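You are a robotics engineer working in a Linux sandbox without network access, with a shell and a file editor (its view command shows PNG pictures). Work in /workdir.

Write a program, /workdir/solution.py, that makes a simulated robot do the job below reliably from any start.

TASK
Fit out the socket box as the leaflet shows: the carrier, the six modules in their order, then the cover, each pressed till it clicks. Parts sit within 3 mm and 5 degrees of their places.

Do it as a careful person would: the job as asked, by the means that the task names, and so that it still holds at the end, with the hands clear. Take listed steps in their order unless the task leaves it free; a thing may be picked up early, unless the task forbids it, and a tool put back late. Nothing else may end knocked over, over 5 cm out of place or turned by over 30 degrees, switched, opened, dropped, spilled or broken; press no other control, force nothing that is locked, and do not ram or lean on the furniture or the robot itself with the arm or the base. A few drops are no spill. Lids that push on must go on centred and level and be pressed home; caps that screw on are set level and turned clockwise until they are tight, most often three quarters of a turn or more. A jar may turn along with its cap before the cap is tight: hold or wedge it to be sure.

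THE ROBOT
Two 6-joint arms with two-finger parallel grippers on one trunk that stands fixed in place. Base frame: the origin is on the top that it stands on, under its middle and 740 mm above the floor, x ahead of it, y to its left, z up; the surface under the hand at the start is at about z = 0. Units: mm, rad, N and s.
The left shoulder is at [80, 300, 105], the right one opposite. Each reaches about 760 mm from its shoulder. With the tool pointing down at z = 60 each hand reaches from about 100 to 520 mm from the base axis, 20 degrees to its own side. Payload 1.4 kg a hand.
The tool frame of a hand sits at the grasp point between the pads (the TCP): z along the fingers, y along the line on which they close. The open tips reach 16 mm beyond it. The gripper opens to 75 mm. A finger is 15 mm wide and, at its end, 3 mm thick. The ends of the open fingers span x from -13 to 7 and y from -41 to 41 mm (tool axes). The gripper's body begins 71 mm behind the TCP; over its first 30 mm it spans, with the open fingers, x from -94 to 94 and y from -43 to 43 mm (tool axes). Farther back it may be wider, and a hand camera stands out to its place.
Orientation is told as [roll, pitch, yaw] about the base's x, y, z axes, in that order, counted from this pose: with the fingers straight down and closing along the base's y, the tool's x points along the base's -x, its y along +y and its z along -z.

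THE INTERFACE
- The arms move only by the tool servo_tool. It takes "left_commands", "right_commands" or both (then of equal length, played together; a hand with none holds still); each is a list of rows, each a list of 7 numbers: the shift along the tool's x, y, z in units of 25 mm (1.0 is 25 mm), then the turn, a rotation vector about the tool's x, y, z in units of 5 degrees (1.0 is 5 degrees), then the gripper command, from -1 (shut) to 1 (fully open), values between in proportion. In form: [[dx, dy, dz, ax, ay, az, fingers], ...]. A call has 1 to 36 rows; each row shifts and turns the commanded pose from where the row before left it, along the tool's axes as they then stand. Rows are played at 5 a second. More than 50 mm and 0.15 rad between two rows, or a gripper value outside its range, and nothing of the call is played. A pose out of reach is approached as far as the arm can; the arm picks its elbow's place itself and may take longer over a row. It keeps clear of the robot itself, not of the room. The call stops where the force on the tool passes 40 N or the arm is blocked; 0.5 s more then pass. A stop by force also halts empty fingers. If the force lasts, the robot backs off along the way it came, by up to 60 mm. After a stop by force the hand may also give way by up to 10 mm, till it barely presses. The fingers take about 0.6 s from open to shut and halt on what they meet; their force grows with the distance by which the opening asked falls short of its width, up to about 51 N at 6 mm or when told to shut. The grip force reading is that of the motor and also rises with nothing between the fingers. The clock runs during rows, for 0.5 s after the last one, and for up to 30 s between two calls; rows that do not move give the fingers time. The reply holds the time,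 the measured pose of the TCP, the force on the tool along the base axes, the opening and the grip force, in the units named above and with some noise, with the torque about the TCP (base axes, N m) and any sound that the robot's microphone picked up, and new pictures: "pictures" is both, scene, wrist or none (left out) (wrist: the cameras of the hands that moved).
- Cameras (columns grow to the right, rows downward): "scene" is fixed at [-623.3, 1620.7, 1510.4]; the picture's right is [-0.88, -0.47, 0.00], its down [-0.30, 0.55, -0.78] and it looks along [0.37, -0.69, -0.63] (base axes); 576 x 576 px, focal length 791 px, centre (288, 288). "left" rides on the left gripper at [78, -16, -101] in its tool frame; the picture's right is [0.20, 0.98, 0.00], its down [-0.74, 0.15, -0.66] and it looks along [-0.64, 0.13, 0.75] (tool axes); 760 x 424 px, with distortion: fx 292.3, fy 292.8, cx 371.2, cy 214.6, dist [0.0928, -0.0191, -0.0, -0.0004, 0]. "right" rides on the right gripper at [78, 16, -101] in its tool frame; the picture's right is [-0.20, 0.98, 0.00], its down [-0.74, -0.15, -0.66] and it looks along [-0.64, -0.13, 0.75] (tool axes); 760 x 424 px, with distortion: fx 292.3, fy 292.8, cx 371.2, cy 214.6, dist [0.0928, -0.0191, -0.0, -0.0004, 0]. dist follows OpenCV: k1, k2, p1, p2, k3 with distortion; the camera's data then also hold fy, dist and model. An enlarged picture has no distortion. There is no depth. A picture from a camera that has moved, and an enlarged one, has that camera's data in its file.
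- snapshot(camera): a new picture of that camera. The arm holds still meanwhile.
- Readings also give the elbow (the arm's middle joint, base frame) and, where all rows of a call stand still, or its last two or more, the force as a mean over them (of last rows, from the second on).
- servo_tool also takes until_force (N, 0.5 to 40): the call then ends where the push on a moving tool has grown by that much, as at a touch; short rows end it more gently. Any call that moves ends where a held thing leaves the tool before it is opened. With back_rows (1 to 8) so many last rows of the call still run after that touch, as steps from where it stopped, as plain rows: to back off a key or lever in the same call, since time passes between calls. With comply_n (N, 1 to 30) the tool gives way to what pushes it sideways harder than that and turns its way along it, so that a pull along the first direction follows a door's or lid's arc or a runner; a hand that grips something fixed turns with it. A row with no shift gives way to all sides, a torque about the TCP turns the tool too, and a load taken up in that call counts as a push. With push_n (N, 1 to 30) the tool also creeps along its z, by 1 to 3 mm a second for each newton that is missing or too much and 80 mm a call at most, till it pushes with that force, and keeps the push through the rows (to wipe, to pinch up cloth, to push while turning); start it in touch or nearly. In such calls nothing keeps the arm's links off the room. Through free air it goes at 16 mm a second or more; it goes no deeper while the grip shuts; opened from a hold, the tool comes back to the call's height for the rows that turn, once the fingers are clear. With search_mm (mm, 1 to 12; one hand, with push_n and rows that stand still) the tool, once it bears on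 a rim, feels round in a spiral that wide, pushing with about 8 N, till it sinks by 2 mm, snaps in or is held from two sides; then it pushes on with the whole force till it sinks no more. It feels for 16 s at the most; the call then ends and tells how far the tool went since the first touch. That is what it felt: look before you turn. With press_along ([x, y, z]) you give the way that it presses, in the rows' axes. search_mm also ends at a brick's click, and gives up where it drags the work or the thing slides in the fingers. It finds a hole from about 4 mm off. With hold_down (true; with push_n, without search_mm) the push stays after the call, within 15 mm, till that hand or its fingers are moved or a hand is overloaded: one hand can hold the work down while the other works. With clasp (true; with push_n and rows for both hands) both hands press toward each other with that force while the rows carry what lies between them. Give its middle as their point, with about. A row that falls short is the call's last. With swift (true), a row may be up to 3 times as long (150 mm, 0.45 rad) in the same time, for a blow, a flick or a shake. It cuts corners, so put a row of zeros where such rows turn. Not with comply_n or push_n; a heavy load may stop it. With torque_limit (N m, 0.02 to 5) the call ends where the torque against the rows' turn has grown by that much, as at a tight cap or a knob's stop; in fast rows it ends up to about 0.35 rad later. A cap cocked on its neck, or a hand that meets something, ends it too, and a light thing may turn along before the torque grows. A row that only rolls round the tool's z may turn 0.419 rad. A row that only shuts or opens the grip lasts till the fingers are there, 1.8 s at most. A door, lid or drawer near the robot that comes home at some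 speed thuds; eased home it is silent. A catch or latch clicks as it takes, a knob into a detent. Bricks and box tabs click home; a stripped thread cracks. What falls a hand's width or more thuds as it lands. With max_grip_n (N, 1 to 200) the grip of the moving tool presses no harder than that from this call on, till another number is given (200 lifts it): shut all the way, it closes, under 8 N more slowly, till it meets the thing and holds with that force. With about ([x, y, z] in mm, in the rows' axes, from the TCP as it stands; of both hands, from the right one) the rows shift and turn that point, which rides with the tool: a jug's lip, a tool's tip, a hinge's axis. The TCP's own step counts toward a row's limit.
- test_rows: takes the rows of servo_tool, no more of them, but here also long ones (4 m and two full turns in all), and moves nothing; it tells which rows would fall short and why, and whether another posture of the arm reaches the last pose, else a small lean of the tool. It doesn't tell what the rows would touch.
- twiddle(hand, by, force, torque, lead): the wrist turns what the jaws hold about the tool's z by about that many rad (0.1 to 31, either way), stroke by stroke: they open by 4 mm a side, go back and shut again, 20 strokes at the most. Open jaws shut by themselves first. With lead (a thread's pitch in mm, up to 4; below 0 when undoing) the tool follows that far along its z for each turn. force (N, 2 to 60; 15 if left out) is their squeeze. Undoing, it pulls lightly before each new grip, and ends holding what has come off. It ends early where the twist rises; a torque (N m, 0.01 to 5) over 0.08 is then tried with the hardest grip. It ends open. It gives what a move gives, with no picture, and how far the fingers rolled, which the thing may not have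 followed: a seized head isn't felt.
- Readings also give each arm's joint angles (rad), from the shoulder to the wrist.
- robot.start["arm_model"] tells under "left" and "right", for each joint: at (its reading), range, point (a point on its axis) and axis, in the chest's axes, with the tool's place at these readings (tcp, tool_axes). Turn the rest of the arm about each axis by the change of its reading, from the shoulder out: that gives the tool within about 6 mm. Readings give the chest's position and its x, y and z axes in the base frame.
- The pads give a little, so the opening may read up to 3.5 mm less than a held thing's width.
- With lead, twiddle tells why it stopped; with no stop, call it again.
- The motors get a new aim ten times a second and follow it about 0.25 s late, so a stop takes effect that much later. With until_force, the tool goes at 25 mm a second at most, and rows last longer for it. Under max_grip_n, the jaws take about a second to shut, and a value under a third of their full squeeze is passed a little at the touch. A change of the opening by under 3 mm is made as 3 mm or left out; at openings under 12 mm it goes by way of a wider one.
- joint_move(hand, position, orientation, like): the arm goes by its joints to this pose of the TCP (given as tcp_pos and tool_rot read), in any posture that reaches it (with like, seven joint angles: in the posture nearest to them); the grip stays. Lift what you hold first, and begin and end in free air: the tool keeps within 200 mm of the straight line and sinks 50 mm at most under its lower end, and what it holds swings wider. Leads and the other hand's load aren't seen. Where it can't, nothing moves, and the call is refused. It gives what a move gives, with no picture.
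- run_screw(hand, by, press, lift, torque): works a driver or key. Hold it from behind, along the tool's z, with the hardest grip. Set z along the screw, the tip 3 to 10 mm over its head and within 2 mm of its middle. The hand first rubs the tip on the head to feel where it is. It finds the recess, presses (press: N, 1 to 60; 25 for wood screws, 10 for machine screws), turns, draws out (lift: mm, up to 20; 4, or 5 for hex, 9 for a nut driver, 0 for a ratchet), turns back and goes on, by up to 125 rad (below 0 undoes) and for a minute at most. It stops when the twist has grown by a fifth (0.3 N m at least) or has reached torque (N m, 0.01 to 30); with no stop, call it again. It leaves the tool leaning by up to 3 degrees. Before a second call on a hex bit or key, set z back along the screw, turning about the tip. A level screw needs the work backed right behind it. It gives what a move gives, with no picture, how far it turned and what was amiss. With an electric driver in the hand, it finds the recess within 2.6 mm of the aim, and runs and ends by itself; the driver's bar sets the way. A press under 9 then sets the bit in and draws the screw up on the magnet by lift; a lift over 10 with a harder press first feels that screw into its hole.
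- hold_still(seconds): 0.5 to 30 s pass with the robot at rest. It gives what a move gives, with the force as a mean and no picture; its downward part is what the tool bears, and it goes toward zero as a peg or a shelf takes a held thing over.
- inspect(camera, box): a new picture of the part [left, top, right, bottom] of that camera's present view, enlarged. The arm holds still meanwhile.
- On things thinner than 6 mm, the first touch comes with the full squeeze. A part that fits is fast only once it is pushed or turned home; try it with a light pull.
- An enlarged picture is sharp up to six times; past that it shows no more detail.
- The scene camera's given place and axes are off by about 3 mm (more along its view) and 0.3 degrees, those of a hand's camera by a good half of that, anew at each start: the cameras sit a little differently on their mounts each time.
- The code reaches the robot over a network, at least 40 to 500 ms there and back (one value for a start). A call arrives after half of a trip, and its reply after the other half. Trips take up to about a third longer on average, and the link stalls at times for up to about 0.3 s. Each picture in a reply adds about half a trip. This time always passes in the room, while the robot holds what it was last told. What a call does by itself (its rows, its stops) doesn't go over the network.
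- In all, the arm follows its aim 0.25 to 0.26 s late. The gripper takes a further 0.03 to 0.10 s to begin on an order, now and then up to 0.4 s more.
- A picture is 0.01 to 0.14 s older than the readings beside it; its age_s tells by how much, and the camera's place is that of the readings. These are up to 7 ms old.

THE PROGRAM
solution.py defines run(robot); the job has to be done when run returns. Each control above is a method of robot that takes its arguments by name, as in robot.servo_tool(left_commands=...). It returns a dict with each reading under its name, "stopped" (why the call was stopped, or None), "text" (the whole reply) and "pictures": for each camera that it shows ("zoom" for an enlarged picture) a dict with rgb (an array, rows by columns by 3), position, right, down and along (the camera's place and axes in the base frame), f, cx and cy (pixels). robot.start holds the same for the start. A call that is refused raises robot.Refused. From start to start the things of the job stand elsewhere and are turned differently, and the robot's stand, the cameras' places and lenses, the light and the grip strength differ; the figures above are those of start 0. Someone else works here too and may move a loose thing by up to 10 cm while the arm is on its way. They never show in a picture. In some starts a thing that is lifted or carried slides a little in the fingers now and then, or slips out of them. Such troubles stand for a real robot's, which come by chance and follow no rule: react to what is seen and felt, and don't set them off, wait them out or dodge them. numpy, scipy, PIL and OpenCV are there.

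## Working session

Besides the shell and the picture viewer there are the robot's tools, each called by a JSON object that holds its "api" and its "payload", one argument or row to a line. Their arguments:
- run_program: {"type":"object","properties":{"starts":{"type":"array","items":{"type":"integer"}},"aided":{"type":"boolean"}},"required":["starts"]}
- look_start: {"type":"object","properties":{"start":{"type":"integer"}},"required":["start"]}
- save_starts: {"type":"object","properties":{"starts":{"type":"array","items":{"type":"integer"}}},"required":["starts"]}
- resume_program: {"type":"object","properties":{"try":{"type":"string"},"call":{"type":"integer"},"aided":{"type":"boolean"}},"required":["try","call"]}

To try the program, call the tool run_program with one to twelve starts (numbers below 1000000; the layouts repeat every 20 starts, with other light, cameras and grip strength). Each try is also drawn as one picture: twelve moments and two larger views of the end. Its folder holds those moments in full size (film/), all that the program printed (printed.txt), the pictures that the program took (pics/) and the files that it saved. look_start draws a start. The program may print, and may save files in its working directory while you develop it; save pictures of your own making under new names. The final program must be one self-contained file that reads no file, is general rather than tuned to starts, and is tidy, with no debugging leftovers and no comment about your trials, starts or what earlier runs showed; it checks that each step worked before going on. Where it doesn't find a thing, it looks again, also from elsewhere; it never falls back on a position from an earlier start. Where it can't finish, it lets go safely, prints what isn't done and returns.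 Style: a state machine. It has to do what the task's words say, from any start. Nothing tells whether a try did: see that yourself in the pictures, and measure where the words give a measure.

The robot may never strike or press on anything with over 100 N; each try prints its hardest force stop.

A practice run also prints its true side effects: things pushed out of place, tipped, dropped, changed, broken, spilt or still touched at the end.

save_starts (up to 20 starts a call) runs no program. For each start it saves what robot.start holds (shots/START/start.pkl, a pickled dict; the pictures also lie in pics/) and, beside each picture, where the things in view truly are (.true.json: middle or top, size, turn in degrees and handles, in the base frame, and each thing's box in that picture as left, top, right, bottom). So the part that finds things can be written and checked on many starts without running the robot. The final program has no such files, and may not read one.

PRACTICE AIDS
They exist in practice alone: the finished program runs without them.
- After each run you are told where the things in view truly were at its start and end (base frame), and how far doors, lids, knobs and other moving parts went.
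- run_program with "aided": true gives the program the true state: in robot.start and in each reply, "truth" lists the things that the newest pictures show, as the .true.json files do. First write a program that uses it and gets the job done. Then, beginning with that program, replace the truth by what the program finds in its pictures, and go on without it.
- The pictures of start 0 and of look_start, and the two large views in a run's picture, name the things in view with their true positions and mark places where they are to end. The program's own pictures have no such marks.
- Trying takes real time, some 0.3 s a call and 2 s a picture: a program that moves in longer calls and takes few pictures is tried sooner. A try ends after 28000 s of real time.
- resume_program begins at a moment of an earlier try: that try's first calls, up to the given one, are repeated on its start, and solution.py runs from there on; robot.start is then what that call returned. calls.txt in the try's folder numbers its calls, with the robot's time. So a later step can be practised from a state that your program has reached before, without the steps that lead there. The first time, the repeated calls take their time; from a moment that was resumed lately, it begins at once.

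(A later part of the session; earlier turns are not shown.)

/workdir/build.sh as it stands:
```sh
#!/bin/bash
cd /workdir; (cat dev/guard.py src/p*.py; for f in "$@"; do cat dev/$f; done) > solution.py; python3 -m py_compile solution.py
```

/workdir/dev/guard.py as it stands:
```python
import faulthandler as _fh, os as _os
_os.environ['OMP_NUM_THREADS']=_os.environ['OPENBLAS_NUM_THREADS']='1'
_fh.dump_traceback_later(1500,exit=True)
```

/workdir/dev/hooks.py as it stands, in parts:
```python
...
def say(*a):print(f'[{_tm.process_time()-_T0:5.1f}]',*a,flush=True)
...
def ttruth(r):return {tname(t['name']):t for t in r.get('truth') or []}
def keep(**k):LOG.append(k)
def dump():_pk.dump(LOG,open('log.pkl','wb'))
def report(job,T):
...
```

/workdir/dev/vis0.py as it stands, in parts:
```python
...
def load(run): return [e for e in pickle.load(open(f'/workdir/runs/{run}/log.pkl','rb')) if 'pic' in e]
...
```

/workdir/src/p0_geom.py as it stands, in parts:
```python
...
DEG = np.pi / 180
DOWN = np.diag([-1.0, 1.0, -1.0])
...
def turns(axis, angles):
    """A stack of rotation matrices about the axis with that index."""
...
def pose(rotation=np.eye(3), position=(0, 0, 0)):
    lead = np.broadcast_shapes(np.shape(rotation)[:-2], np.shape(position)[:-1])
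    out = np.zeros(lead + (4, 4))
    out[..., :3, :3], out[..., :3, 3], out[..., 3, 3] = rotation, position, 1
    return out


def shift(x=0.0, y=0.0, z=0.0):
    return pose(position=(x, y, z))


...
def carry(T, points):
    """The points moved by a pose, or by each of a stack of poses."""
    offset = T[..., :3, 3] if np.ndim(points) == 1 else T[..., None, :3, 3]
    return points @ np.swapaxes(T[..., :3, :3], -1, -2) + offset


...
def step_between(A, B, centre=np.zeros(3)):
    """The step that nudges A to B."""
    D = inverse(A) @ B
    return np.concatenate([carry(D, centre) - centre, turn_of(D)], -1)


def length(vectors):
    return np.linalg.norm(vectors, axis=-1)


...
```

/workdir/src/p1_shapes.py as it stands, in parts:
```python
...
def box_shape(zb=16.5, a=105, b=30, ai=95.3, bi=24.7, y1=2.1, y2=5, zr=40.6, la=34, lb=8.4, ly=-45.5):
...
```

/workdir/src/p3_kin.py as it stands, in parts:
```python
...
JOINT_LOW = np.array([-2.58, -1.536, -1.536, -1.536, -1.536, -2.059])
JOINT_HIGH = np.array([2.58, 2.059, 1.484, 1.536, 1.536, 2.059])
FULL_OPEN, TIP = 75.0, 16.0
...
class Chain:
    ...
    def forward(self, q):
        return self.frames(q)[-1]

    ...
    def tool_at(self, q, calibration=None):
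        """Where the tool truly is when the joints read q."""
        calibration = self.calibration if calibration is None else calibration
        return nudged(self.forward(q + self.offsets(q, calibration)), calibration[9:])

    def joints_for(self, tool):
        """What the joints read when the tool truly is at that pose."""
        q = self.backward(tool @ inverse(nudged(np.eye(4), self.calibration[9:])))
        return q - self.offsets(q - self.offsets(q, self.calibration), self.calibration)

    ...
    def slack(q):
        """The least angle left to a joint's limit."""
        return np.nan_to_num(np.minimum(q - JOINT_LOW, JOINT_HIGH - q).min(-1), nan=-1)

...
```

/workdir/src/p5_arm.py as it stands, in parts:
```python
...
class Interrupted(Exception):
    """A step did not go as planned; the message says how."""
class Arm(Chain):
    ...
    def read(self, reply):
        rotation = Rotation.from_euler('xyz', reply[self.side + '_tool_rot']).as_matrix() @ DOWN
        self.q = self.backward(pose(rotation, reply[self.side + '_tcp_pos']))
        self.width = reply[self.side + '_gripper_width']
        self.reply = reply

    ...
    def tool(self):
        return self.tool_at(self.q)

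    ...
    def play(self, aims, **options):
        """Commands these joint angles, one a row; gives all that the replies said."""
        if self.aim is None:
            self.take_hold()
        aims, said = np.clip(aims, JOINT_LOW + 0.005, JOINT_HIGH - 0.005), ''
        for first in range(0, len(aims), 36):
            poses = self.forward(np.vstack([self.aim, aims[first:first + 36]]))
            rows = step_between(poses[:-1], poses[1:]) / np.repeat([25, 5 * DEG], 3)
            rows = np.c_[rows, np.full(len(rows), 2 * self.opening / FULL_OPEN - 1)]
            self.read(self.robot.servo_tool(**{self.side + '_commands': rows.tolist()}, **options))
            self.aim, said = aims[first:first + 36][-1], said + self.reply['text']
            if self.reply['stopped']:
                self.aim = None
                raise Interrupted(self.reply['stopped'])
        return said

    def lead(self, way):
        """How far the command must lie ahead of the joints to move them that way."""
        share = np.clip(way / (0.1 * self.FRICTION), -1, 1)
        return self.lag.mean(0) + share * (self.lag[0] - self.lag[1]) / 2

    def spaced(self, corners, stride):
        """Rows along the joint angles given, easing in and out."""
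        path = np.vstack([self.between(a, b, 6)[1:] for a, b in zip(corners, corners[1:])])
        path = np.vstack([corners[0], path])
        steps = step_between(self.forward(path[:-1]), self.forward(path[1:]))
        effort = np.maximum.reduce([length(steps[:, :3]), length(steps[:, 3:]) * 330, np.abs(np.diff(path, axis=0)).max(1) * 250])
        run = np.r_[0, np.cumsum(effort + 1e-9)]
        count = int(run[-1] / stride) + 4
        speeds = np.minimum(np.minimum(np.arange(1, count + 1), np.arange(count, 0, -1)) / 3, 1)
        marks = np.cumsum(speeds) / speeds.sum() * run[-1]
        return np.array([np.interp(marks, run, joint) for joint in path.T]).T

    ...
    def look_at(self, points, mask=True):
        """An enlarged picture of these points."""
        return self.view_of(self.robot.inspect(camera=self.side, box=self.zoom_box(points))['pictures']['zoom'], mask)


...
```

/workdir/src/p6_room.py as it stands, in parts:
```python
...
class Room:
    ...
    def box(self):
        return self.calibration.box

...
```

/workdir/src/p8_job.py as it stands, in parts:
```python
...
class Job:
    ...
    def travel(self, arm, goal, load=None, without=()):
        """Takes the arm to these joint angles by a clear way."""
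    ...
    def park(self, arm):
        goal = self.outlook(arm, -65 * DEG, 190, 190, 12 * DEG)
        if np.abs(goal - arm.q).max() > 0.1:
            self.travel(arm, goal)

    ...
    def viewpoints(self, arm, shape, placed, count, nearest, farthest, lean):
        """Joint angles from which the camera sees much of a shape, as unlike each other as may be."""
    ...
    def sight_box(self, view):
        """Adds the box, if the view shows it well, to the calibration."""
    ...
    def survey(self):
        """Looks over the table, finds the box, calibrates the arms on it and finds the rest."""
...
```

{"api": "run_program", "payload": {
  "starts": [1,12],
  "aided": true
}}

```text
start 1: the program ran to its end; ended at 344 s after 155 calls; force stops 0; side effects: none; picture: runs/011_start1/film.png
truly, at the start (base frame, mm): socket box middle [315.0, 24.0, 29.0], turned -130.0 degrees; carrier frame middle [238.0, 281.0, 16.0], turned 144.0 degrees; white power socket middle [400.0, -332.0, 28.0], turned 165.0 degrees; black rocker module middle [229.0, -170.0, 20.0], turned 163.0 degrees; yellow charger module middle [293.0, -194.0, 20.0], turned 120.0 degrees; green pilot light middle [380.0, -195.0, 29.0], turned -90.0 degrees; blue dimmer module middle [336.0, -291.0, 20.0], turned 12.0 degrees; red power socket middle [254.0, -275.0, 28.0], turned 135.0 degrees; cover frame middle [439.0, 385.0, 19.0], turned 54.0 degrees; socket cover board middle [333.0, 322.0, 5.0], turned -93.0 degrees; socket module board middle [330.0, -270.0, 5.0], turned -90.0 degrees; socket strip leaflet middle [574.0, 39.0, 133.0], turned -88.0 degrees
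truly, at the end (base frame, mm): socket box middle [315.0, 24.0, 29.0], turned -130.0 degrees; carrier frame middle [238.0, 281.0, 16.0], turned 144.0 degrees; white power socket middle [400.0, -332.0, 28.0], turned 165.0 degrees; green pilot light middle [380.0, -195.0, 29.0], turned -90.0 degrees; blue dimmer module middle [336.0, -291.0, 20.0], turned 12.0 degrees; cover frame middle [439.0, 385.0, 19.0], turned 54.0 degrees; socket strip leaflet middle [574.0, 39.0, 133.0], turned -88.0 degrees; socket cover board middle [333.0, 322.0, 5.0], turned -93.0 degrees; socket module board middle [330.0, -270.0, 5.0], turned -90.0 degrees
0.24]
[ 23.3] 2 1 lag [ -1.93 -24.31  15.4   -9.25   9.5   -6.77] err [-2.42 13.29 -2.91 -1.61 -4.03 -0.36] 0.64 [11.19  0.91  3.13 -1.63 -0.7  -0.27]
[ 23.4] 2 -1 lag [  0.51 -22.28 -17.27 -12.01   9.56  -6.71] err [-4.86 11.26 -6.87  1.15 -4.08 -0.42] 0.66 [12.25  1.43  3.11 -1.61 -0.63 -0.25]
[ 23.5] 3 1 lag [  0.44 -21.02   7.09   9.11   9.35   7.42] err [-4.79 10.01  1.67  3.44 -3.87  1.51] 0.67 [ 2.87  0.67  2.94 -1.61 -0.57 -0.36]
[ 23.6] 3 -1 lag [  1.03 -20.55  14.56  -8.14   8.69   9.08] err [-5.38  9.53 -2.07 -2.72 -3.21  0.8 ] 0.67 [ 2.4   1.06  2.53 -1.67 -0.66 -0.34]
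[ 23.7] 4 1 lag [  0.2  -19.64  12.72 -15.3   14.14   4.79] err [-4.55  8.62 -0.23  4.44 -8.66 -0.81] 0.65 [11.98  1.02  2.74 -1.61 -0.56 -0.34]
[ 23.8] 4 -1 lag [  0.39 -19.5   12.29  -8.81 -13.52  10.16] err [-4.74  8.49  0.2  -2.05  4.66 -0.28] 0.67 [ 3.52  1.16  3.12 -1.58 -0.83 -0.33]
[ 23.8] 5 1 lag [  1.1  -19.32   4.14  -7.76 -11.22  12.47] err [-5.45  8.3   0.12 -3.1   2.35 -2.59] 0.67 [ 3.63  1.27  2.87 -1.62 -0.77 -0.35]
[ 23.9] 5 -1 lag [  0.53 -18.87  12.44  -8.8   -0.86  -6.42] err [-4.89  7.85  0.05 -2.06  1.15 -0.71] 0.67 [ 3.24  1.28  2.72 -1.65 -0.67 -0.26]
[ 23.9] step [-0.96  0.82 -3.52] [ 0.04  0.32 -1.53] [-0.56 -1.87  1.06] [1.35 0.11 1.26] [ 2.04 -3.02 -0.93 -2.63  1.16 -1.33]
[ 23.9] step [ 0.75 -1.98 -0.48] [ 0.46  0.02 -2.33] [-1.54  0.02 -0.27] [ 0.37  1.31 -0.59] [ 3.47 -2.35  5.6  -2.99 -0.2   1.99]
[ 24.0] step [-0.15 -2.07  2.4 ] [ 1.55 -0.68  1.59] [ 0.05  0.72 -0.96] [-0.46 -1.17  1.32] [-3.65 -0.09 -5.24  2.75  1.   -0.07]
[ 24.0] step [0.18 0.2  1.61] [-1.04 -1.28 -1.52] [ 0.96 -0.09 -1.04] [ 0.77 -0.09 -1.13] [ 0.83  4.76 -2.33  0.09  0.69 -0.65]
[ 24.0] step [ 0.01 -1.87 -1.84] [ 0.72 -0.19 -1.81] [ 0.22  0.71 -0.68] [ 0.42 -2.18  3.1 ] [-2.88 -8.72  0.48 -8.47 -1.89 -1.27]
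[ 24.0] dither [ 0.59 -1.9   0.22] [ 0.48  0.4  -2.43] [ 0.91 -0.02  1.36] [-0.21 -0.3  -1.03] [-0.31  4.02 -1.33  0.67 -1.47  3.15]
[ 24.0] dither [-1.16  0.35 -3.5 ] [ 0.35 -0.06  0.59] [-0.15 -0.36  1.5 ] [0.15 0.44 0.61] [ 1.56 -3.3   2.39 -1.7  -0.9   1.09]
[ 24.0] dither [ 0.6  -1.96 -0.6 ] [-0.69 -0.17 -1.64] [ 0.02  0.22 -0.55] [ 0.72 -0.68  0.53] [ 0.39  3.19 -6.3   2.3  -1.22 -0.1 ]
[ 24.0] dither [-1.56 -0.24 -0.91] [ 0.25 -0.95  1.75] [ 2.04  0.85 -0.66] [ 0.83 -0.74 -0.07] [-0.68  1.   -1.32 -3.98  1.58  2.94]
[ 24.0] dither [ 0.25  0.06 -1.84] [-0.35  0.56 -1.4 ] [ 0.06 -0.05 -0.23] [-0.14 -0.56  1.77] [-1.86 -1.19 -5.49  4.17  1.06 -1.28]
[ 24.0] time 343.9

start 12: the program ran to its end; ended at 310 s after 155 calls; force stops 0; side effects: none; picture: runs/011_start12/film.png
truly, at the start (base frame, mm): socket box middle [294.0, 161.0, 29.0], turned -175.0 degrees; carrier frame middle [219.0, 474.0, 14.0], turned 97.0 degrees; white power socket middle [449.0, -149.0, 25.0], turned -177.0 degrees; black rocker module middle [328.0, 32.0, 20.0], turned -120.0 degrees; yellow charger module middle [267.0, -188.0, 18.0], turned -82.0 degrees; green pilot light middle [426.0, -26.0, 20.0], turned -129.0 degrees; blue dimmer module middle [259.0, -122.0, 20.0], turned -118.0 degrees; red power socket middle [288.0, -68.0, 28.0], turned -92.0 degrees; cover frame middle [391.0, 621.0, 19.0], turned -43.0 degrees; socket strip leaflet middle [571.0, 262.0, 133.0], turned -88.0 degrees; socket module board middle [338.0, -73.0, 5.0], turned -92.0 degrees; socket cover board middle [321.0, 543.0, 5.0], turned -86.0 degrees
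truly, at the end (base frame, mm): socket box middle [294.0, 161.0, 29.0], turned -175.0 degrees; carrier frame middle [219.0, 474.0, 14.0], turned 97.0 degrees; white power socket middle [449.0, -149.0, 25.0], turned -177.0 degrees; black rocker module middle [328.0, 32.0, 20.0], turned -120.0 degrees; yellow charger module middle [267.0, -188.0, 18.0], turned -82.0 degrees; green pilot light middle [426.0, -26.0, 20.0], turned -129.0 degrees; blue dimmer module middle [259.0, -122.0, 20.0], turned -118.0 degrees; red power socket middle [288.0, -68.0, 28.0], turned -92.0 degrees; cover frame middle [391.0, 621.0, 19.0], turned -43.0 degrees; socket module board middle [338.0, -73.0, 5.0], turned -92.0 degrees; socket strip leaflet middle [571.0, 262.0, 133.0], turned -88.0 degrees; socket cover board middle [321.0, 543.0, 5.0], turned -86.0 degrees
1.9] 2 1 lag [  5.16 -13.63   5.55  11.55 -10.24  14.19] err [-1.7   6.87  3.77  0.38 -4.58  0.16] 0.70 [11.08 -1.07  2.42 -0.63 -1.2  -0.06]
[ 22.0] 2 -1 lag [  4.51 -12.89 -23.04   6.65  -9.32  -3.65] err [-1.6   6.13  4.3  -1.29 -5.5  -7.71] 0.70 [10.72 -0.58  2.42 -0.54 -1.11  0.09]
[ 22.1] 3 1 lag [  5.31 -12.39 -20.44  15.4   -9.24   3.05] err [-5.17  5.63  1.71 -3.47 -5.57 -3.05] 0.67 [16.82  0.03  2.76 -0.59 -1.19 -0.15]
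[ 22.2] 3 -1 lag [  6.76 -12.37 -16.26 -13.92 -12.33  -1.97] err [-3.54  5.61  0.03 -0.4  -2.49 -8.52] 0.66 [ 1.44  0.25  1.72 -0.64 -2.06  0.06]
[ 22.3] 4 1 lag [ -1.18 -11.49 -17.66   5.67   9.7    7.24] err [-4.92  4.72 -1.08  1.96 -1.15 -2.79] 0.70 [11.15 -0.6   2.78 -0.73 -1.03 -0.25]
[ 22.4] 4 -1 lag [ -0.85 -10.31 -19.63  10.22 -12.36  -1.17] err [ -5.24   3.54   0.9    1.7   -2.45 -10.2 ] 0.69 [11.77 -0.04  2.5  -0.61 -1.19 -0.16]
[ 22.4] 5 1 lag [  0.27 -10.15  -1.67  13.97  -7.58  18.5 ] err [-4.47  3.39  1.   -2.04 -4.11 -4.14] 0.70 [11.84 -0.45  2.37 -0.67 -1.19 -0.21]
[ 22.5] 5 -1 lag [-0.27 -9.71 -4.05 -6.26 -7.38 -1.37] err [-5.82  2.95  5.39 -8.06 -5.79 -9.99] 0.43 [ -0.09   2.37 -10.8    1.78   0.25  -0.23]
[ 22.5] step [-0.89 -0.27 -2.69] [-0.58  0.94 -0.49] [-0.32 -1.   -0.51] [0.91 0.79 0.66] [ 2.36 -3.39 -0.12 -1.41  3.52 -0.66]
[ 22.5] step [-1.65 -1.13 -1.44] [ 0.07 -0.18 -0.99] [ 0.04 -0.89 -0.13] [-0.2   0.43  1.23] [-0.54 -6.06  0.36  0.76  2.09  1.41]
[ 22.6] step [ 0.59 -0.55 -0.91] [-0.37 -0.84 -0.37] [ 0.52  0.15 -0.38] [-0.56 -0.64  1.43] [-4.14  0.96 -6.51  7.22  1.03 -0.14]
[ 22.6] step [-0.02 -0.24  0.16] [ 1.18 -0.28 -1.42] [ 0.29 -1.27  1.48] [ 1.48 -0.19  1.  ] [ 1.07  2.54 -7.08  1.82  1.74  1.04]
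[ 22.6] step [ 0.44 -2.13 -0.92] [-0.68  1.36 -1.  ] [-1.38 -0.15 -0.9 ] [-0.01  0.52  0.01] [ 3.1   0.33  0.04  1.41 -1.82  0.04]
[ 22.6] dither [-0.31 -1.39 -0.27] [ 0.22 -0.4  -0.32] [-0.74  0.02  1.  ] [-0.54  0.73 -0.71] [ 0.46 -3.44  6.16 -3.18  1.39  0.44]
[ 22.6] dither [ 0.3  -0.06 -1.12] [ 0.   -1.07 -0.7 ] [-0.88  0.58  1.79] [-0.21 -0.86 -1.02] [-1.84  6.01 -1.16  0.4  -2.   -1.84]
[ 22.6] dither [-0.62 -0.7  -1.  ] [-1.12 -0.07 -0.82] [-1.28  0.53  0.42] [ 1.86 -0.17  0.23] [ 2.87  3.13 -4.57 -2.04  0.14  1.79]
[ 22.6] dither [ 0.6  -0.72 -0.51] [-0.75  0.44 -0.98] [ 0.3  -0.61  1.1 ] [-0.85 -0.58 -0.77] [-4.76  0.68  2.49 -1.08  1.77 -2.74]
[ 22.6] dither [-2.44  0.23 -0.92] [ 0.48 -1.47 -0.44] [-0.68 -0.02 -0.13] [1.02 0.44 0.31] [ 2.28  2.07 -3.54  1.38  2.18 -0.72]
[ 22.6] time 309.5
```

```bash
cd /workdir; head -34 runs/011_start1/printed.txt; head -34 runs/011_start12/printed.txt
```

```text
[ 22.9] box [-0.98  0.3  -0.53] tilt 0/0 yaw 0.5
[ 22.9] leaflet [-0.33 -1.12  0.  ] tilt 0/0 yaw 1.1
[ 22.9] coverboard [-3.19  3.29 -0.5 ] tilt 0/0 yaw 0.1
[ 22.9] moduleboard [-0.57  5.64 -0.5 ] tilt 0/0 yaw 3.5
[ 22.9] carrier [-1.8   1.62 -1.64] tilt 0/0 yaw 0.2
[ 22.9] white [-4.88 -1.57 -2.08] tilt 1/0 yaw -87.4
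[ 22.9] black [-4.16 -0.01  7.43] tilt 96/106 yaw -6.0
[ 22.9] yellow NONE
[ 22.9] green [-1.16 -4.42 -1.56] tilt 1/0 yaw 0.5
[ 22.9] blue [-1.06 -2.43 -1.46] tilt 86/85 yaw 6.5
[ 22.9] red [-1.1  -1.53 -1.77] tilt 2/0 yaw -89.4
[ 22.9] cover [-4.67  2.94 -0.96] tilt 1/0 yaw 0.2
[ 22.9] miss [2.3 1.9 1.3 3.1 3.1 3.6 4.4 1.8 2.8 0.8 2.2 5.6 2.5 4.9 2.3 1.5 4.1 1.6 4. ]
[ 22.9] left [-0.02  0.28 -0.51  0.53 -0.75  2.39  0.65  0.14  0.15] [ 0.83 -1.78 -1.3  -0.18 -0.09  0.3 ] [[  9.43  15.21  12.49  12.55   5.48   9.88]
 [ -5.45 -11.02 -23.43 -13.74 -13.84  -7.9 ]]
[ 22.9] right [ 0.11 -0.44 -0.15 -0.13 -1.3   0.43  0.01  0.72  0.57] [-2.34 -0.4   0.45 -0.1   0.66  0.06] [[  5.49  15.54  17.05  10.54   9.35   7.72]
 [ -5.63 -15.21 -15.05 -21.4  -11.05 -11.06]]
[ 22.9] q0 [-0.71  0.36 -0.14  1.33  0.01 -1.63] 0.2073049672448657
[ 23.0] 0 1 lag [  7.96  13.42 -14.11   4.7   10.83  -1.53] err [ 1.46 -3.3   2.59 -0.85 -5.35 -2.84] 0.66 [10.21  1.16  2.54 -1.73 -0.48  0.  ]
[ 23.0] 0 -1 lag [-2.76  3.84  7.05 -6.92 11.4  -4.68] err [-1.6  -3.42  5.44 -3.93 -5.93 -2.45] 0.68 [ 2.61  0.86  2.27 -1.73 -0.74 -0.24]
[ 23.1] 1 1 lag [-1.98 20.47  7.32 -6.69  9.73 -6.85] err [-2.38 -4.84  5.17 -4.16 -4.25 -0.27] 0.66 [12.65  0.65  1.98 -1.72 -0.6  -0.3 ]
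[ 23.2] 1 -1 lag [ -2.26 -25.83  -6.31  -1.17  10.06  -6.63] err [-2.09 14.81  3.   -3.39 -4.58 -0.5 ] 0.65 [12.5   1.26  2.96 -1.63 -0.73 -0.24]
[ 23.3] 2 1 lag [ -1.93 -24.31  15.4   -9.25   9.5   -6.77] err [-2.42 13.29 -2.91 -1.61 -4.03 -0.36] 0.64 [11.19  0.91  3.13 -1.63 -0.7  -0.27]
[ 23.4] 2 -1 lag [  0.51 -22.28 -17.27 -12.01   9.56  -6.71] err [-4.86 11.26 -6.87  1.15 -4.08 -0.42] 0.66 [12.25  1.43  3.11 -1.61 -0.63 -0.25]
[ 23.5] 3 1 lag [  0.44 -21.02   7.09   9.11   9.35   7.42] err [-4.79 10.01  1.67  3.44 -3.87  1.51] 0.67 [ 2.87  0.67  2.94 -1.61 -0.57 -0.36]
[ 23.6] 3 -1 lag [  1.03 -20.55  14.56  -8.14   8.69   9.08] err [-5.38  9.53 -2.07 -2.72 -3.21  0.8 ] 0.67 [ 2.4   1.06  2.53 -1.67 -0.66 -0.34]
[ 23.7] 4 1 lag [  0.2  -19.64  12.72 -15.3   14.14   4.79] err [-4.55  8.62 -0.23  4.44 -8.66 -0.81] 0.65 [11.98  1.02  2.74 -1.61 -0.56 -0.34]
[ 23.8] 4 -1 lag [  0.39 -19.5   12.29  -8.81 -13.52  10.16] err [-4.74  8.49  0.2  -2.05  4.66 -0.28] 0.67 [ 3.52  1.16  3.12 -1.58 -0.83 -0.33]
[ 23.8] 5 1 lag [  1.1  -19.32   4.14  -7.76 -11.22  12.47] err [-5.45  8.3   0.12 -3.1   2.35 -2.59] 0.67 [ 3.63  1.27  2.87 -1.62 -0.77 -0.35]
[ 23.9] 5 -1 lag [  0.53 -18.87  12.44  -8.8   -0.86  -6.42] err [-4.89  7.85  0.05 -2.06  1.15 -0.71] 0.67 [ 3.24  1.28  2.72 -1.65 -0.67 -0.26]
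[ 23.9] step [-0.96  0.82 -3.52] [ 0.04  0.32 -1.53] [-0.56 -1.87  1.06] [1.35 0.11 1.26] [ 2.04 -3.02 -0.93 -2.63  1.16 -1.33]
[ 23.9] step [ 0.75 -1.98 -0.48] [ 0.46  0.02 -2.33] [-1.54  0.02 -0.27] [ 0.37  1.31 -0.59] [ 3.47 -2.35  5.6  -2.99 -0.2   1.99]
[ 24.0] step [-0.15 -2.07  2.4 ] [ 1.55 -0.68  1.59] [ 0.05  0.72 -0.96] [-0.46 -1.17  1.32] [-3.65 -0.09 -5.24  2.75  1.   -0.07]
[ 24.0] step [0.18 0.2  1.61] [-1.04 -1.28 -1.52] [ 0.96 -0.09 -1.04] [ 0.77 -0.09 -1.13] [ 0.83  4.76 -2.33  0.09  0.69 -0.65]
[ 21.4] box [-0.56 -1.33 -1.01] tilt 0/0 yaw -1.2
[ 21.4] leaflet [-3.57 -3.14  0.  ] tilt 0/0 yaw 0.1
[ 21.4] coverboard [  36.07 -860.2    -0.5 ] tilt 0/0 yaw -7.6
[ 21.4] moduleboard [ 24.56 665.62  -0.5 ] tilt 0/0 yaw 47.0
[ 21.4] carrier [2.87 2.92 0.67] tilt 9/11 yaw -1.6
[ 21.4] white NONE
[ 21.4] black [-2.52 -1.71  1.79] tilt 80/85 yaw -0.9
[ 21.4] yellow [ -9.69 -11.11   7.56] tilt 72/68 yaw 2.4
[ 21.4] green [ -3.56 -15.15  -3.73] tilt 84/85 yaw -25.4
[ 21.4] blue [ -7.05 -10.95   1.22] tilt 82/85 yaw -30.8
[ 21.4] red [-1.43 -8.72  3.02] tilt 3/0 yaw 89.3
[ 21.4] cover [4.78 0.49 3.31] tilt 1/0 yaw -0.4
[ 21.4] miss [2.3 7.3 2.8 1.  3.1 3.5 2.3 6.  4.7 8.6 3.4 5.  5.6 6.4 5.3 1.9 2.7 4.3]
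[ 21.4] left [-2.21 -0.29 -0.02 -0.36  2.93  1.56  0.03  0.22  0.39] [-1.02  0.73 -0.32  0.04  0.79  0.06] [[  9.17  12.14  11.8   11.93   8.55  14.35]
 [ -5.41  -6.77 -18.73 -17.66 -14.81 -11.63]]
[ 21.4] right [-0.58  2.33 -2.81  5.11 -2.62  0.82 -0.08 -0.14  0.66] [ 0.03  1.92 -1.23  0.21 -0.11 -0.08] [[  7.29  21.49  11.15  18.63  14.39  10.41]
 [ -7.25 -17.07 -24.8  -12.87 -14.31  -7.85]]
[ 21.4] q0 [-0.49  0.02  0.28  1.27 -0.04 -0.63] 0.26715658937652664
[ 21.5] 0 1 lag [ 12.91   6.26 -18.44   9.82 -12.16  -1.66] err [-3.75  0.75 -0.29  2.11 -1.29 -9.7 ] 0.70 [10.64 -1.13  2.21 -0.64 -1.15  0.16]
[ 21.6] 0 -1 lag [ -3.81   2.26 -11.37  11.16  -3.97  -4.13] err [-2.28 -0.35 -1.    0.77 -4.98 -7.24] 0.68 [17.59 -0.24  2.68 -0.67 -1.11 -0.19]
[ 21.7] 1 1 lag [-1.94 10.74  0.94  8.58 -2.65 15.1 ] err [-4.15  1.79 -1.37  3.35 -3.82 -1.77] 0.70 [11.94 -0.16  2.38 -0.69 -1.15 -0.35]
[ 21.8] 1 -1 lag [  0.61 -15.93 -12.57  11.56  -4.69   0.32] err [ -6.7    9.16  -0.38   0.37  -5.43 -11.69] 0.69 [11.84  0.16  2.57 -0.63 -1.2  -0.2 ]
[ 21.9] 2 1 lag [  5.16 -13.63   5.55  11.55 -10.24  14.19] err [-1.7   6.87  3.77  0.38 -4.58  0.16] 0.70 [11.08 -1.07  2.42 -0.63 -1.2  -0.06]
[ 22.0] 2 -1 lag [  4.51 -12.89 -23.04   6.65  -9.32  -3.65] err [-1.6   6.13  4.3  -1.29 -5.5  -7.71] 0.70 [10.72 -0.58  2.42 -0.54 -1.11  0.09]
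[ 22.1] 3 1 lag [  5.31 -12.39 -20.44  15.4   -9.24   3.05] err [-5.17  5.63  1.71 -3.47 -5.57 -3.05] 0.67 [16.82  0.03  2.76 -0.59 -1.19 -0.15]
[ 22.2] 3 -1 lag [  6.76 -12.37 -16.26 -13.92 -12.33  -1.97] err [-3.54  5.61  0.03 -0.4  -2.49 -8.52] 0.66 [ 1.44  0.25  1.72 -0.64 -2.06  0.06]
[ 22.3] 4 1 lag [ -1.18 -11.49 -17.66   5.67   9.7    7.24] err [-4.92  4.72 -1.08  1.96 -1.15 -2.79] 0.70 [11.15 -0.6   2.78 -0.73 -1.03 -0.25]
[ 22.4] 4 -1 lag [ -0.85 -10.31 -19.63  10.22 -12.36  -1.17] err [ -5.24   3.54   0.9    1.7   -2.45 -10.2 ] 0.69 [11.77 -0.04  2.5  -0.61 -1.19 -0.16]
[ 22.4] 5 1 lag [  0.27 -10.15  -1.67  13.97  -7.58  18.5 ] err [-4.47  3.39  1.   -2.04 -4.11 -4.14] 0.70 [11.84 -0.45  2.37 -0.67 -1.19 -0.21]
[ 22.5] 5 -1 lag [-0.27 -9.71 -4.05 -6.26 -7.38 -1.37] err [-5.82  2.95  5.39 -8.06 -5.79 -9.99] 0.43 [ -0.09   2.37 -10.8    1.78   0.25  -0.23]
[ 22.5] step [-0.89 -0.27 -2.69] [-0.58  0.94 -0.49] [-0.32 -1.   -0.51] [0.91 0.79 0.66] [ 2.36 -3.39 -0.12 -1.41  3.52 -0.66]
[ 22.5] step [-1.65 -1.13 -1.44] [ 0.07 -0.18 -0.99] [ 0.04 -0.89 -0.13] [-0.2   0.43  1.23] [-0.54 -6.06  0.36  0.76  2.09  1.41]
[ 22.6] step [ 0.59 -0.55 -0.91] [-0.37 -0.84 -0.37] [ 0.52  0.15 -0.38] [-0.56 -0.64  1.43] [-4.14  0.96 -6.51  7.22  1.03 -0.14]
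[ 22.6] step [-0.02 -0.24  0.16] [ 1.18 -0.28 -1.42] [ 0.29 -1.27  1.48] [ 1.48 -0.19  1.  ] [ 1.07  2.54 -7.08  1.82  1.74  1.04]
```

```bash
cd /workdir; cat > dev/x2.py <<'E'
def run(robot):
    job=Job(robot)
    try:
        job.survey();report(job,ttruth(robot.start));room=job.room
        C=room.calibration
        for arm in job.arms:
            for rep in range(4):
              for goal in job.viewpoints(arm, room.box_shape, room.box, 10, 170, 420, (15,30,45,45)[rep]*DEG)[::(-1)**rep]:
                job.travel(arm,goal);job.sight_box(arm.look_at(carry(room.box, room.box_shape.corners)))
            if arm.side=='left':
              best=None
              for x in(0,-35,35):
                for f in(0,np.pi):
                  q=arm.joints_for(room.box@pose(turns(2,f)@DOWN,(x,0,115)))
                  if best is None or arm.slack(q)>arm.slack(best):best=q
              q0=best;job.travel(arm,q0);rng=np.random.default_rng(1)
              for mode,amp,n in(('fast',2.5,3),('slow',2.5,6),('big',4,4)):
                for k in range(3):
                  goal=arm.joints_for(shift(*rng.normal(size=3)*2.5)@arm.tool_at(q0));es=[]
                  sg=np.array([1,1,-1,-1,1,1.])*(1 if k!=1 else np.array([-1,1,1,1,-1,-1]))
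                  bias=np.where(sg>0,arm.lag[0],arm.lag[1])
                  for it in range(4):
                    back=goal+arm.lag.mean(0)-sg*amp*arm.FRICTION
                    arm.play([(arm.aim+back)/2,back,back]+list(np.linspace(back,goal+bias,n+1)[1:])+[goal+bias])
                    bias=bias+(goal-arm.q)
                    es.append((arm.tool[:3,3]-arm.tool_at(goal)[:3,3]))
                  say(mode,*es,(arm.q-goal)*1000)
            job.park(arm)
        keep(tag='cal',s=[(s[0] and s[0].side,*s[1:]) for s in C.sightings],mount={a.side:a.mount for a in job.arms},truth=ttruth(robot.start))
        report(job,ttruth(robot.start))
    finally:dump()
E
./build.sh hooks.py x2.py
```

```text
(no output)
```

{"api": "run_program", "payload": {
  "starts": [21,29],
  "aided": true
}}

```text
start 21: the program crashed; ended at 326 s after 155 calls; force stops 0; side effects: none; picture: runs/012_start21/film.png
truly, at the start (base frame, mm): socket box middle [315.0, 24.0, 29.0], turned -130.0 degrees; carrier frame middle [238.0, 281.0, 16.0], turned 144.0 degrees; white power socket middle [400.0, -332.0, 28.0], turned 165.0 degrees; black rocker module middle [229.0, -170.0, 20.0], turned 163.0 degrees; yellow charger module middle [293.0, -194.0, 20.0], turned 120.0 degrees; green pilot light middle [380.0, -195.0, 29.0], turned -90.0 degrees; blue dimmer module middle [336.0, -291.0, 20.0], turned 12.0 degrees; red power socket middle [254.0, -275.0, 28.0], turned 135.0 degrees; cover frame middle [439.0, 385.0, 19.0], turned 54.0 degrees; socket cover board middle [333.0, 322.0, 5.0], turned -93.0 degrees; socket module board middle [330.0, -270.0, 5.0], turned -90.0 degrees; socket strip leaflet middle [574.0, 39.0, 133.0], turned -88.0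 degrees
truly, at the end (base frame, mm): socket box middle [315.0, 24.0, 29.0], turned -130.0 degrees; carrier frame middle [238.0, 281.0, 16.0], turned 144.0 degrees; white power socket middle [400.0, -332.0, 28.0], turned 165.0 degrees; green pilot light middle [380.0, -195.0, 29.0], turned -90.0 degrees; blue dimmer module middle [336.0, -291.0, 20.0], turned 12.0 degrees; cover frame middle [439.0, 385.0, 19.0], turned 54.0 degrees; socket module board middle [330.0, -270.0, 5.0], turned -90.0 degrees
[ 22.1] box [-2.84  1.58 -0.3 ] tilt 0/0 yaw 0.5
[ 22.1] leaflet [-1.19  2.81  0.  ] tilt 0/0 yaw 1.2
[ 22.1] coverboard [-5.89  4.76 -0.5 ] tilt 0/0 yaw 0.1
[ 22.1] moduleboard [-8.46 -0.5  -0.5 ] tilt 0/0 yaw 0.6
[ 22.1] carrier [-2.71  0.31 -0.91] tilt 1/0 yaw -0.3
[ 22.1] white [-3.21 -0.31  2.89] tilt 3/0 yaw 89.4
[ 22.1] black [-7.53 -3.57 10.04] tilt 91/106 yaw -79.0
[ 22.1] yellow [-3.17  1.4  -1.43] tilt 84/85 yaw -3.0
[ 22.1] green [-2.11 -0.93 -0.92] tilt 2/0 yaw 0.5
[ 22.1] blue [-0.85  0.67 -1.85] tilt 86/85 yaw 8.3
[ 22.1] red [-2.01  0.53 -1.65] tilt 2/0 yaw -89.5
[ 22.1] cover [-7.21  4.57 -0.01] tilt 1/0 yaw 0.2
[ 22.1] miss [2.6 3.4 1.8 1.9 2.4 3.9 1.5 4.1 2.2 2.5 1.2 2.8 3.3 5.5 2.6 2.6 2.2 4.6 3.  4.3]
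[ 22.1] left [-0.21 -0.04 -0.66  1.   -0.58  2.09  0.61  0.2   0.26] [ 1.54 -2.62 -2.31 -0.21  0.23  0.34] [[  3.85  16.37  15.76  13.26  11.67  11.1 ]
 [ -1.23 -13.72 -24.4  -13.86 -16.91 -10.65]]
[ 22.1] right [ 0.42 -1.13  0.28 -0.02 -1.44  0.8   0.14  0.79 -0.  ] [-0.88 -0.8   0.99 -0.03  0.77  0.11] [[  9.32  18.34  17.53  13.95  10.97  12.79]
 [ -6.21 -14.35 -20.17 -23.16 -13.26 -11.45]]
Traceback (most recent call last):
  File "solution.py", line 1314, in run
    job.travel(arm,goal);job.sight_box(arm.look_at(carry(room.box, room.box_shape.corners)))
    ~~~~~~~~~~^^^^^^^^^^
  File "solution.py", line 1176, in travel
    arm.follow(corners)
    ~~~~~~~~~~^^^^^^^^^
  File "solution.py", line 1003, in follow
    said = self.play(np.vstack([aims, aims[-1]]), **options)
  File "solution.py", line 974, in play
    self.read(self.robot.servo_tool(**{self.side + '_commands': rows.tolist()}, **options))
              ~~~~~~~~~~~~~~~~~~~~~^^^^^^^^^^^^^^^^^^^^^^^^^^^^^^^^^^^^^^^^^^^^^^^^^^^^^^^
Refused: row 1 steps farther than a row can; nothing moved

start 29: the program crashed; ended at 515 s after 257 calls; force stops 0; side effects: none; picture: runs/012_start29/film.png
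truly, at the start (base frame, mm): socket box middle [293.0, 83.0, 29.0], turned -93.0 degrees; carrier frame middle [161.0, 301.0, 13.0], turned -91.0 degrees; white power socket middle [365.0, -318.0, 28.0], turned 166.0 degrees; black rocker module middle [271.0, -116.0, 20.0], turned 102.0 degrees; yellow charger module middle [380.0, -192.0, 20.0], turned 37.0 degrees; green pilot light middle [269.0, -213.0, 20.0], turned 85.0 degrees; blue dimmer module middle [180.0, -108.0, 17.0], turned 177.0 degrees; red power socket middle [190.0, -186.0, 28.0], turned 178.0 degrees; cover frame middle [394.0, 423.0, 18.0], turned -23.0 degrees; socket module board middle [286.0, -212.0, 5.0], turned -93.0 degrees; socket cover board middle [275.0, 377.0, 5.0], turned -92.0 degrees; socket strip leaflet middle [525.0, 77.0, 133.0], turned -92.0 degrees
truly, at the end (base frame, mm): socket box middle [293.0, 83.0, 29.0], turned -93.0 degrees; carrier frame middle [161.0, 301.0, 13.0], turned -91.0 degrees; white power socket middle [365.0, -318.0, 28.0], turned 166.0 degrees; black rocker module middle [271.0, -116.0, 20.0], turned 102.0 degrees; yellow charger module middle [380.0, -192.0, 20.0], turned 37.0 degrees; green pilot light middle [269.0, -213.0, 20.0], turned 85.0 degrees; blue dimmer module middle [180.0, -108.0, 17.0], turned 177.0 degrees; red power socket middle [190.0, -186.0, 28.0], turned 178.0 degrees; cover frame middle [394.0, 423.0, 18.0], turned -23.0 degrees; socket cover board middle [275.0, 377.0, 5.0], turned -92.0 degrees; socket module board middle [286.0, -212.0, 5.0], turned -93.0 degrees
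  8.04]
 [ -7.81  -7.3  -18.69 -15.03  -6.88 -12.34]]
[ 32.6] right [-2.93 -0.28 -0.49  1.17  0.41 -0.27  0.5   0.47  0.78] [-0.02  0.26 -0.2  -0.36  0.85 -0.04] [[  5.11  13.88  17.98  14.15  14.37  12.33]
 [ -4.29 -15.72 -20.28 -19.07 -11.45  -6.26]]
[ 43.3] fast [ 2.34 -2.55 -0.29] [-0.86  1.32  0.29] [ 1.12 -1.58  1.07] [-1.45  0.96 -0.55] [-1.31 -5.5   9.19 -2.03  0.17  2.66]
[ 43.3] fast [ 0.75 -1.93 -0.02] [1.56 0.09 0.73] [-1.64  1.06 -0.95] [ 0.92 -1.37 -1.27] [-1.3   6.55 -2.94 -3.92  1.04 -4.46]
[ 43.3] fast [ 1.05 -2.22  0.03] [1.7  0.33 0.29] [ 0.52  1.12 -0.44] [-1.85  0.4  -0.13] [-3.2  -6.74  8.83 -2.74  0.44 -3.3 ]
[ 43.3] slow [ 3.   -1.71  1.51] [-1.26  0.22 -1.64] [ 2.15  0.39 -0.28] [-0.43  0.57  1.45] [ 1.75 -6.98  2.14  0.   -2.41 -1.19]
[ 43.3] slow [ 1.56 -0.86  0.49] [ 1.07 -0.12 -0.63] [-1.47 -1.14  0.96] [-0.11 -0.97 -0.14] [-3.01  1.04 -0.73 -0.87  0.46  2.88]
[ 43.3] slow [ 2.3  -2.48  1.18] [ 0.63  0.61 -0.  ] [ 0.61  0.49 -0.31] [-0.79  0.7  -0.21] [-0.19 -4.    5.89 -2.31  0.66 -3.29]
[ 43.3] big [ 1.45 -4.07  0.81] [-0.12  0.8   0.43] [ 0.07  1.7  -0.57] [-0.58 -0.62 -1.01] [-2.27  0.81  2.98 -2.88 -0.91 -0.28]
[ 43.3] big [ 2.16 -1.79 -0.08] [ 0.57 -0.57 -0.61] [ 0.49 -0.7   1.61] [-0.56  0.79 -1.07] [ 0.17 -0.3   5.1  -1.47  1.02 -0.91]
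[ 43.3] big [ 2.34 -1.27  0.34] [-0.5  0.3 -1. ] [-0.22 -2.07  0.1 ] [-0.95  2.62  0.44] [ 5.08 -5.42  5.05  4.89 -2.74  3.15]
Traceback (most recent call last):
  File "solution.py", line 1314, in run
    job.travel(arm,goal);job.sight_box(arm.look_at(carry(room.box, room.box_shape.corners)))
    ~~~~~~~~~~^^^^^^^^^^
  File "solution.py", line 1176, in travel
    arm.follow(corners)
    ~~~~~~~~~~^^^^^^^^^
  File "solution.py", line 1003, in follow
    said = self.play(np.vstack([aims, aims[-1]]), **options)
  File "solution.py", line 974, in play
    self.read(self.robot.servo_tool(**{self.side + '_commands': rows.tolist()}, **options))
              ~~~~~~~~~~~~~~~~~~~~~^^^^^^^^^^^^^^^^^^^^^^^^^^^^^^^^^^^^^^^^^^^^^^^^^^^^^^^
Refused: row 1 steps farther than a row can; nothing moved
```

```bash
cd /workdir; python3 - <<'E'
s=open('src/p5_arm.py').read()
old=s[s.index("        aims, said = np.clip(aims"):s.index("    def lead(self")]
new='''        aims, said = np.vstack([self.aim, np.clip(aims, JOINT_LOW + 0.005, JOINT_HIGH - 0.005)]), ''
        pieces = (self.strides(aims) / 44).astype(int) + 1
        aims = np.vstack([np.linspace(a, b, n + 1)[1:] for a, b, n in zip(aims, aims[1:], pieces)])
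        for first in range(0, len(aims), 36):
            poses = self.forward(np.vstack([self.aim, aims[first:first + 36]]))
            rows = step_between(poses[:-1], poses[1:]) / np.repeat([25, 5 * DEG], 3)
            rows = np.c_[rows, np.full(len(rows), 2 * self.opening / FULL_OPEN - 1)]
            self.read(self.robot.servo_tool(**{self.side + '_commands': rows.tolist()}, **options))
            self.aim, said = aims[first:first + 36][-1], said + self.reply['text']
            if self.reply['stopped']:
                self.aim = None
                raise Interrupted(self.reply['stopped'])
        return said

    def strides(self, path):
        """How long the steps of a path are, with turns counted like the shifts that a row allows."""
        steps = step_between(self.forward(path[:-1]), self.forward(path[1:]))
        return np.maximum.reduce([length(steps[:, :3]), length(steps[:, 3:]) * 330, np.abs(np.diff(path, axis=0)).max(1) * 250])

'''
s=s.replace(old,new)
s=s.replace('''        steps = step_between(self.forward(path[:-1]), self.forward(path[1:]))
        effort = np.maximum.reduce([length(steps[:, :3]), length(steps[:, 3:]) * 330, np.abs(np.diff(path, axis=0)).max(1) * 250])
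        run = np.r_[0, np.cumsum(effort + 1e-9)]''','''        run = np.r_[0, np.cumsum(self.strides(path) + 1e-9)]''')
open('src/p5_arm.py','w').write(s)
s=open('dev/x2.py').read()
a=s.index("            if arm.side=='left':");b=s.index("            job.park(arm)")
s=s[:a]+'''            if arm.side=='left':
              q0=arm.joints_for(pose(DOWN,(250,250,150)));job.travel(arm,q0)
              for j,step in((0,.001),(1,.002),(3,.002),(4,.002)):
                arm.play([q0-.03*np.eye(6)[j],q0-.04*np.eye(6)[j],q0-.04*np.eye(6)[j]]);out=[]
                for k in range(26):
                    arm.play([arm.aim+step*np.eye(6)[j]*(1 if k else 8)]);out.append((arm.q-q0)[j]*1000)
                say('creep',j,(arm.aim-q0)[j]*1000,np.round(out,1))
'''+s[b:]
open('dev/x2.py','w').write(s)
E
./build.sh hooks.py x2.py; python3 - <<'E'
import pickle
L=pickle.load(open('/workdir/runs/011_start1/log.pkl','rb'));print(len(L))
E
```

```text
13
```

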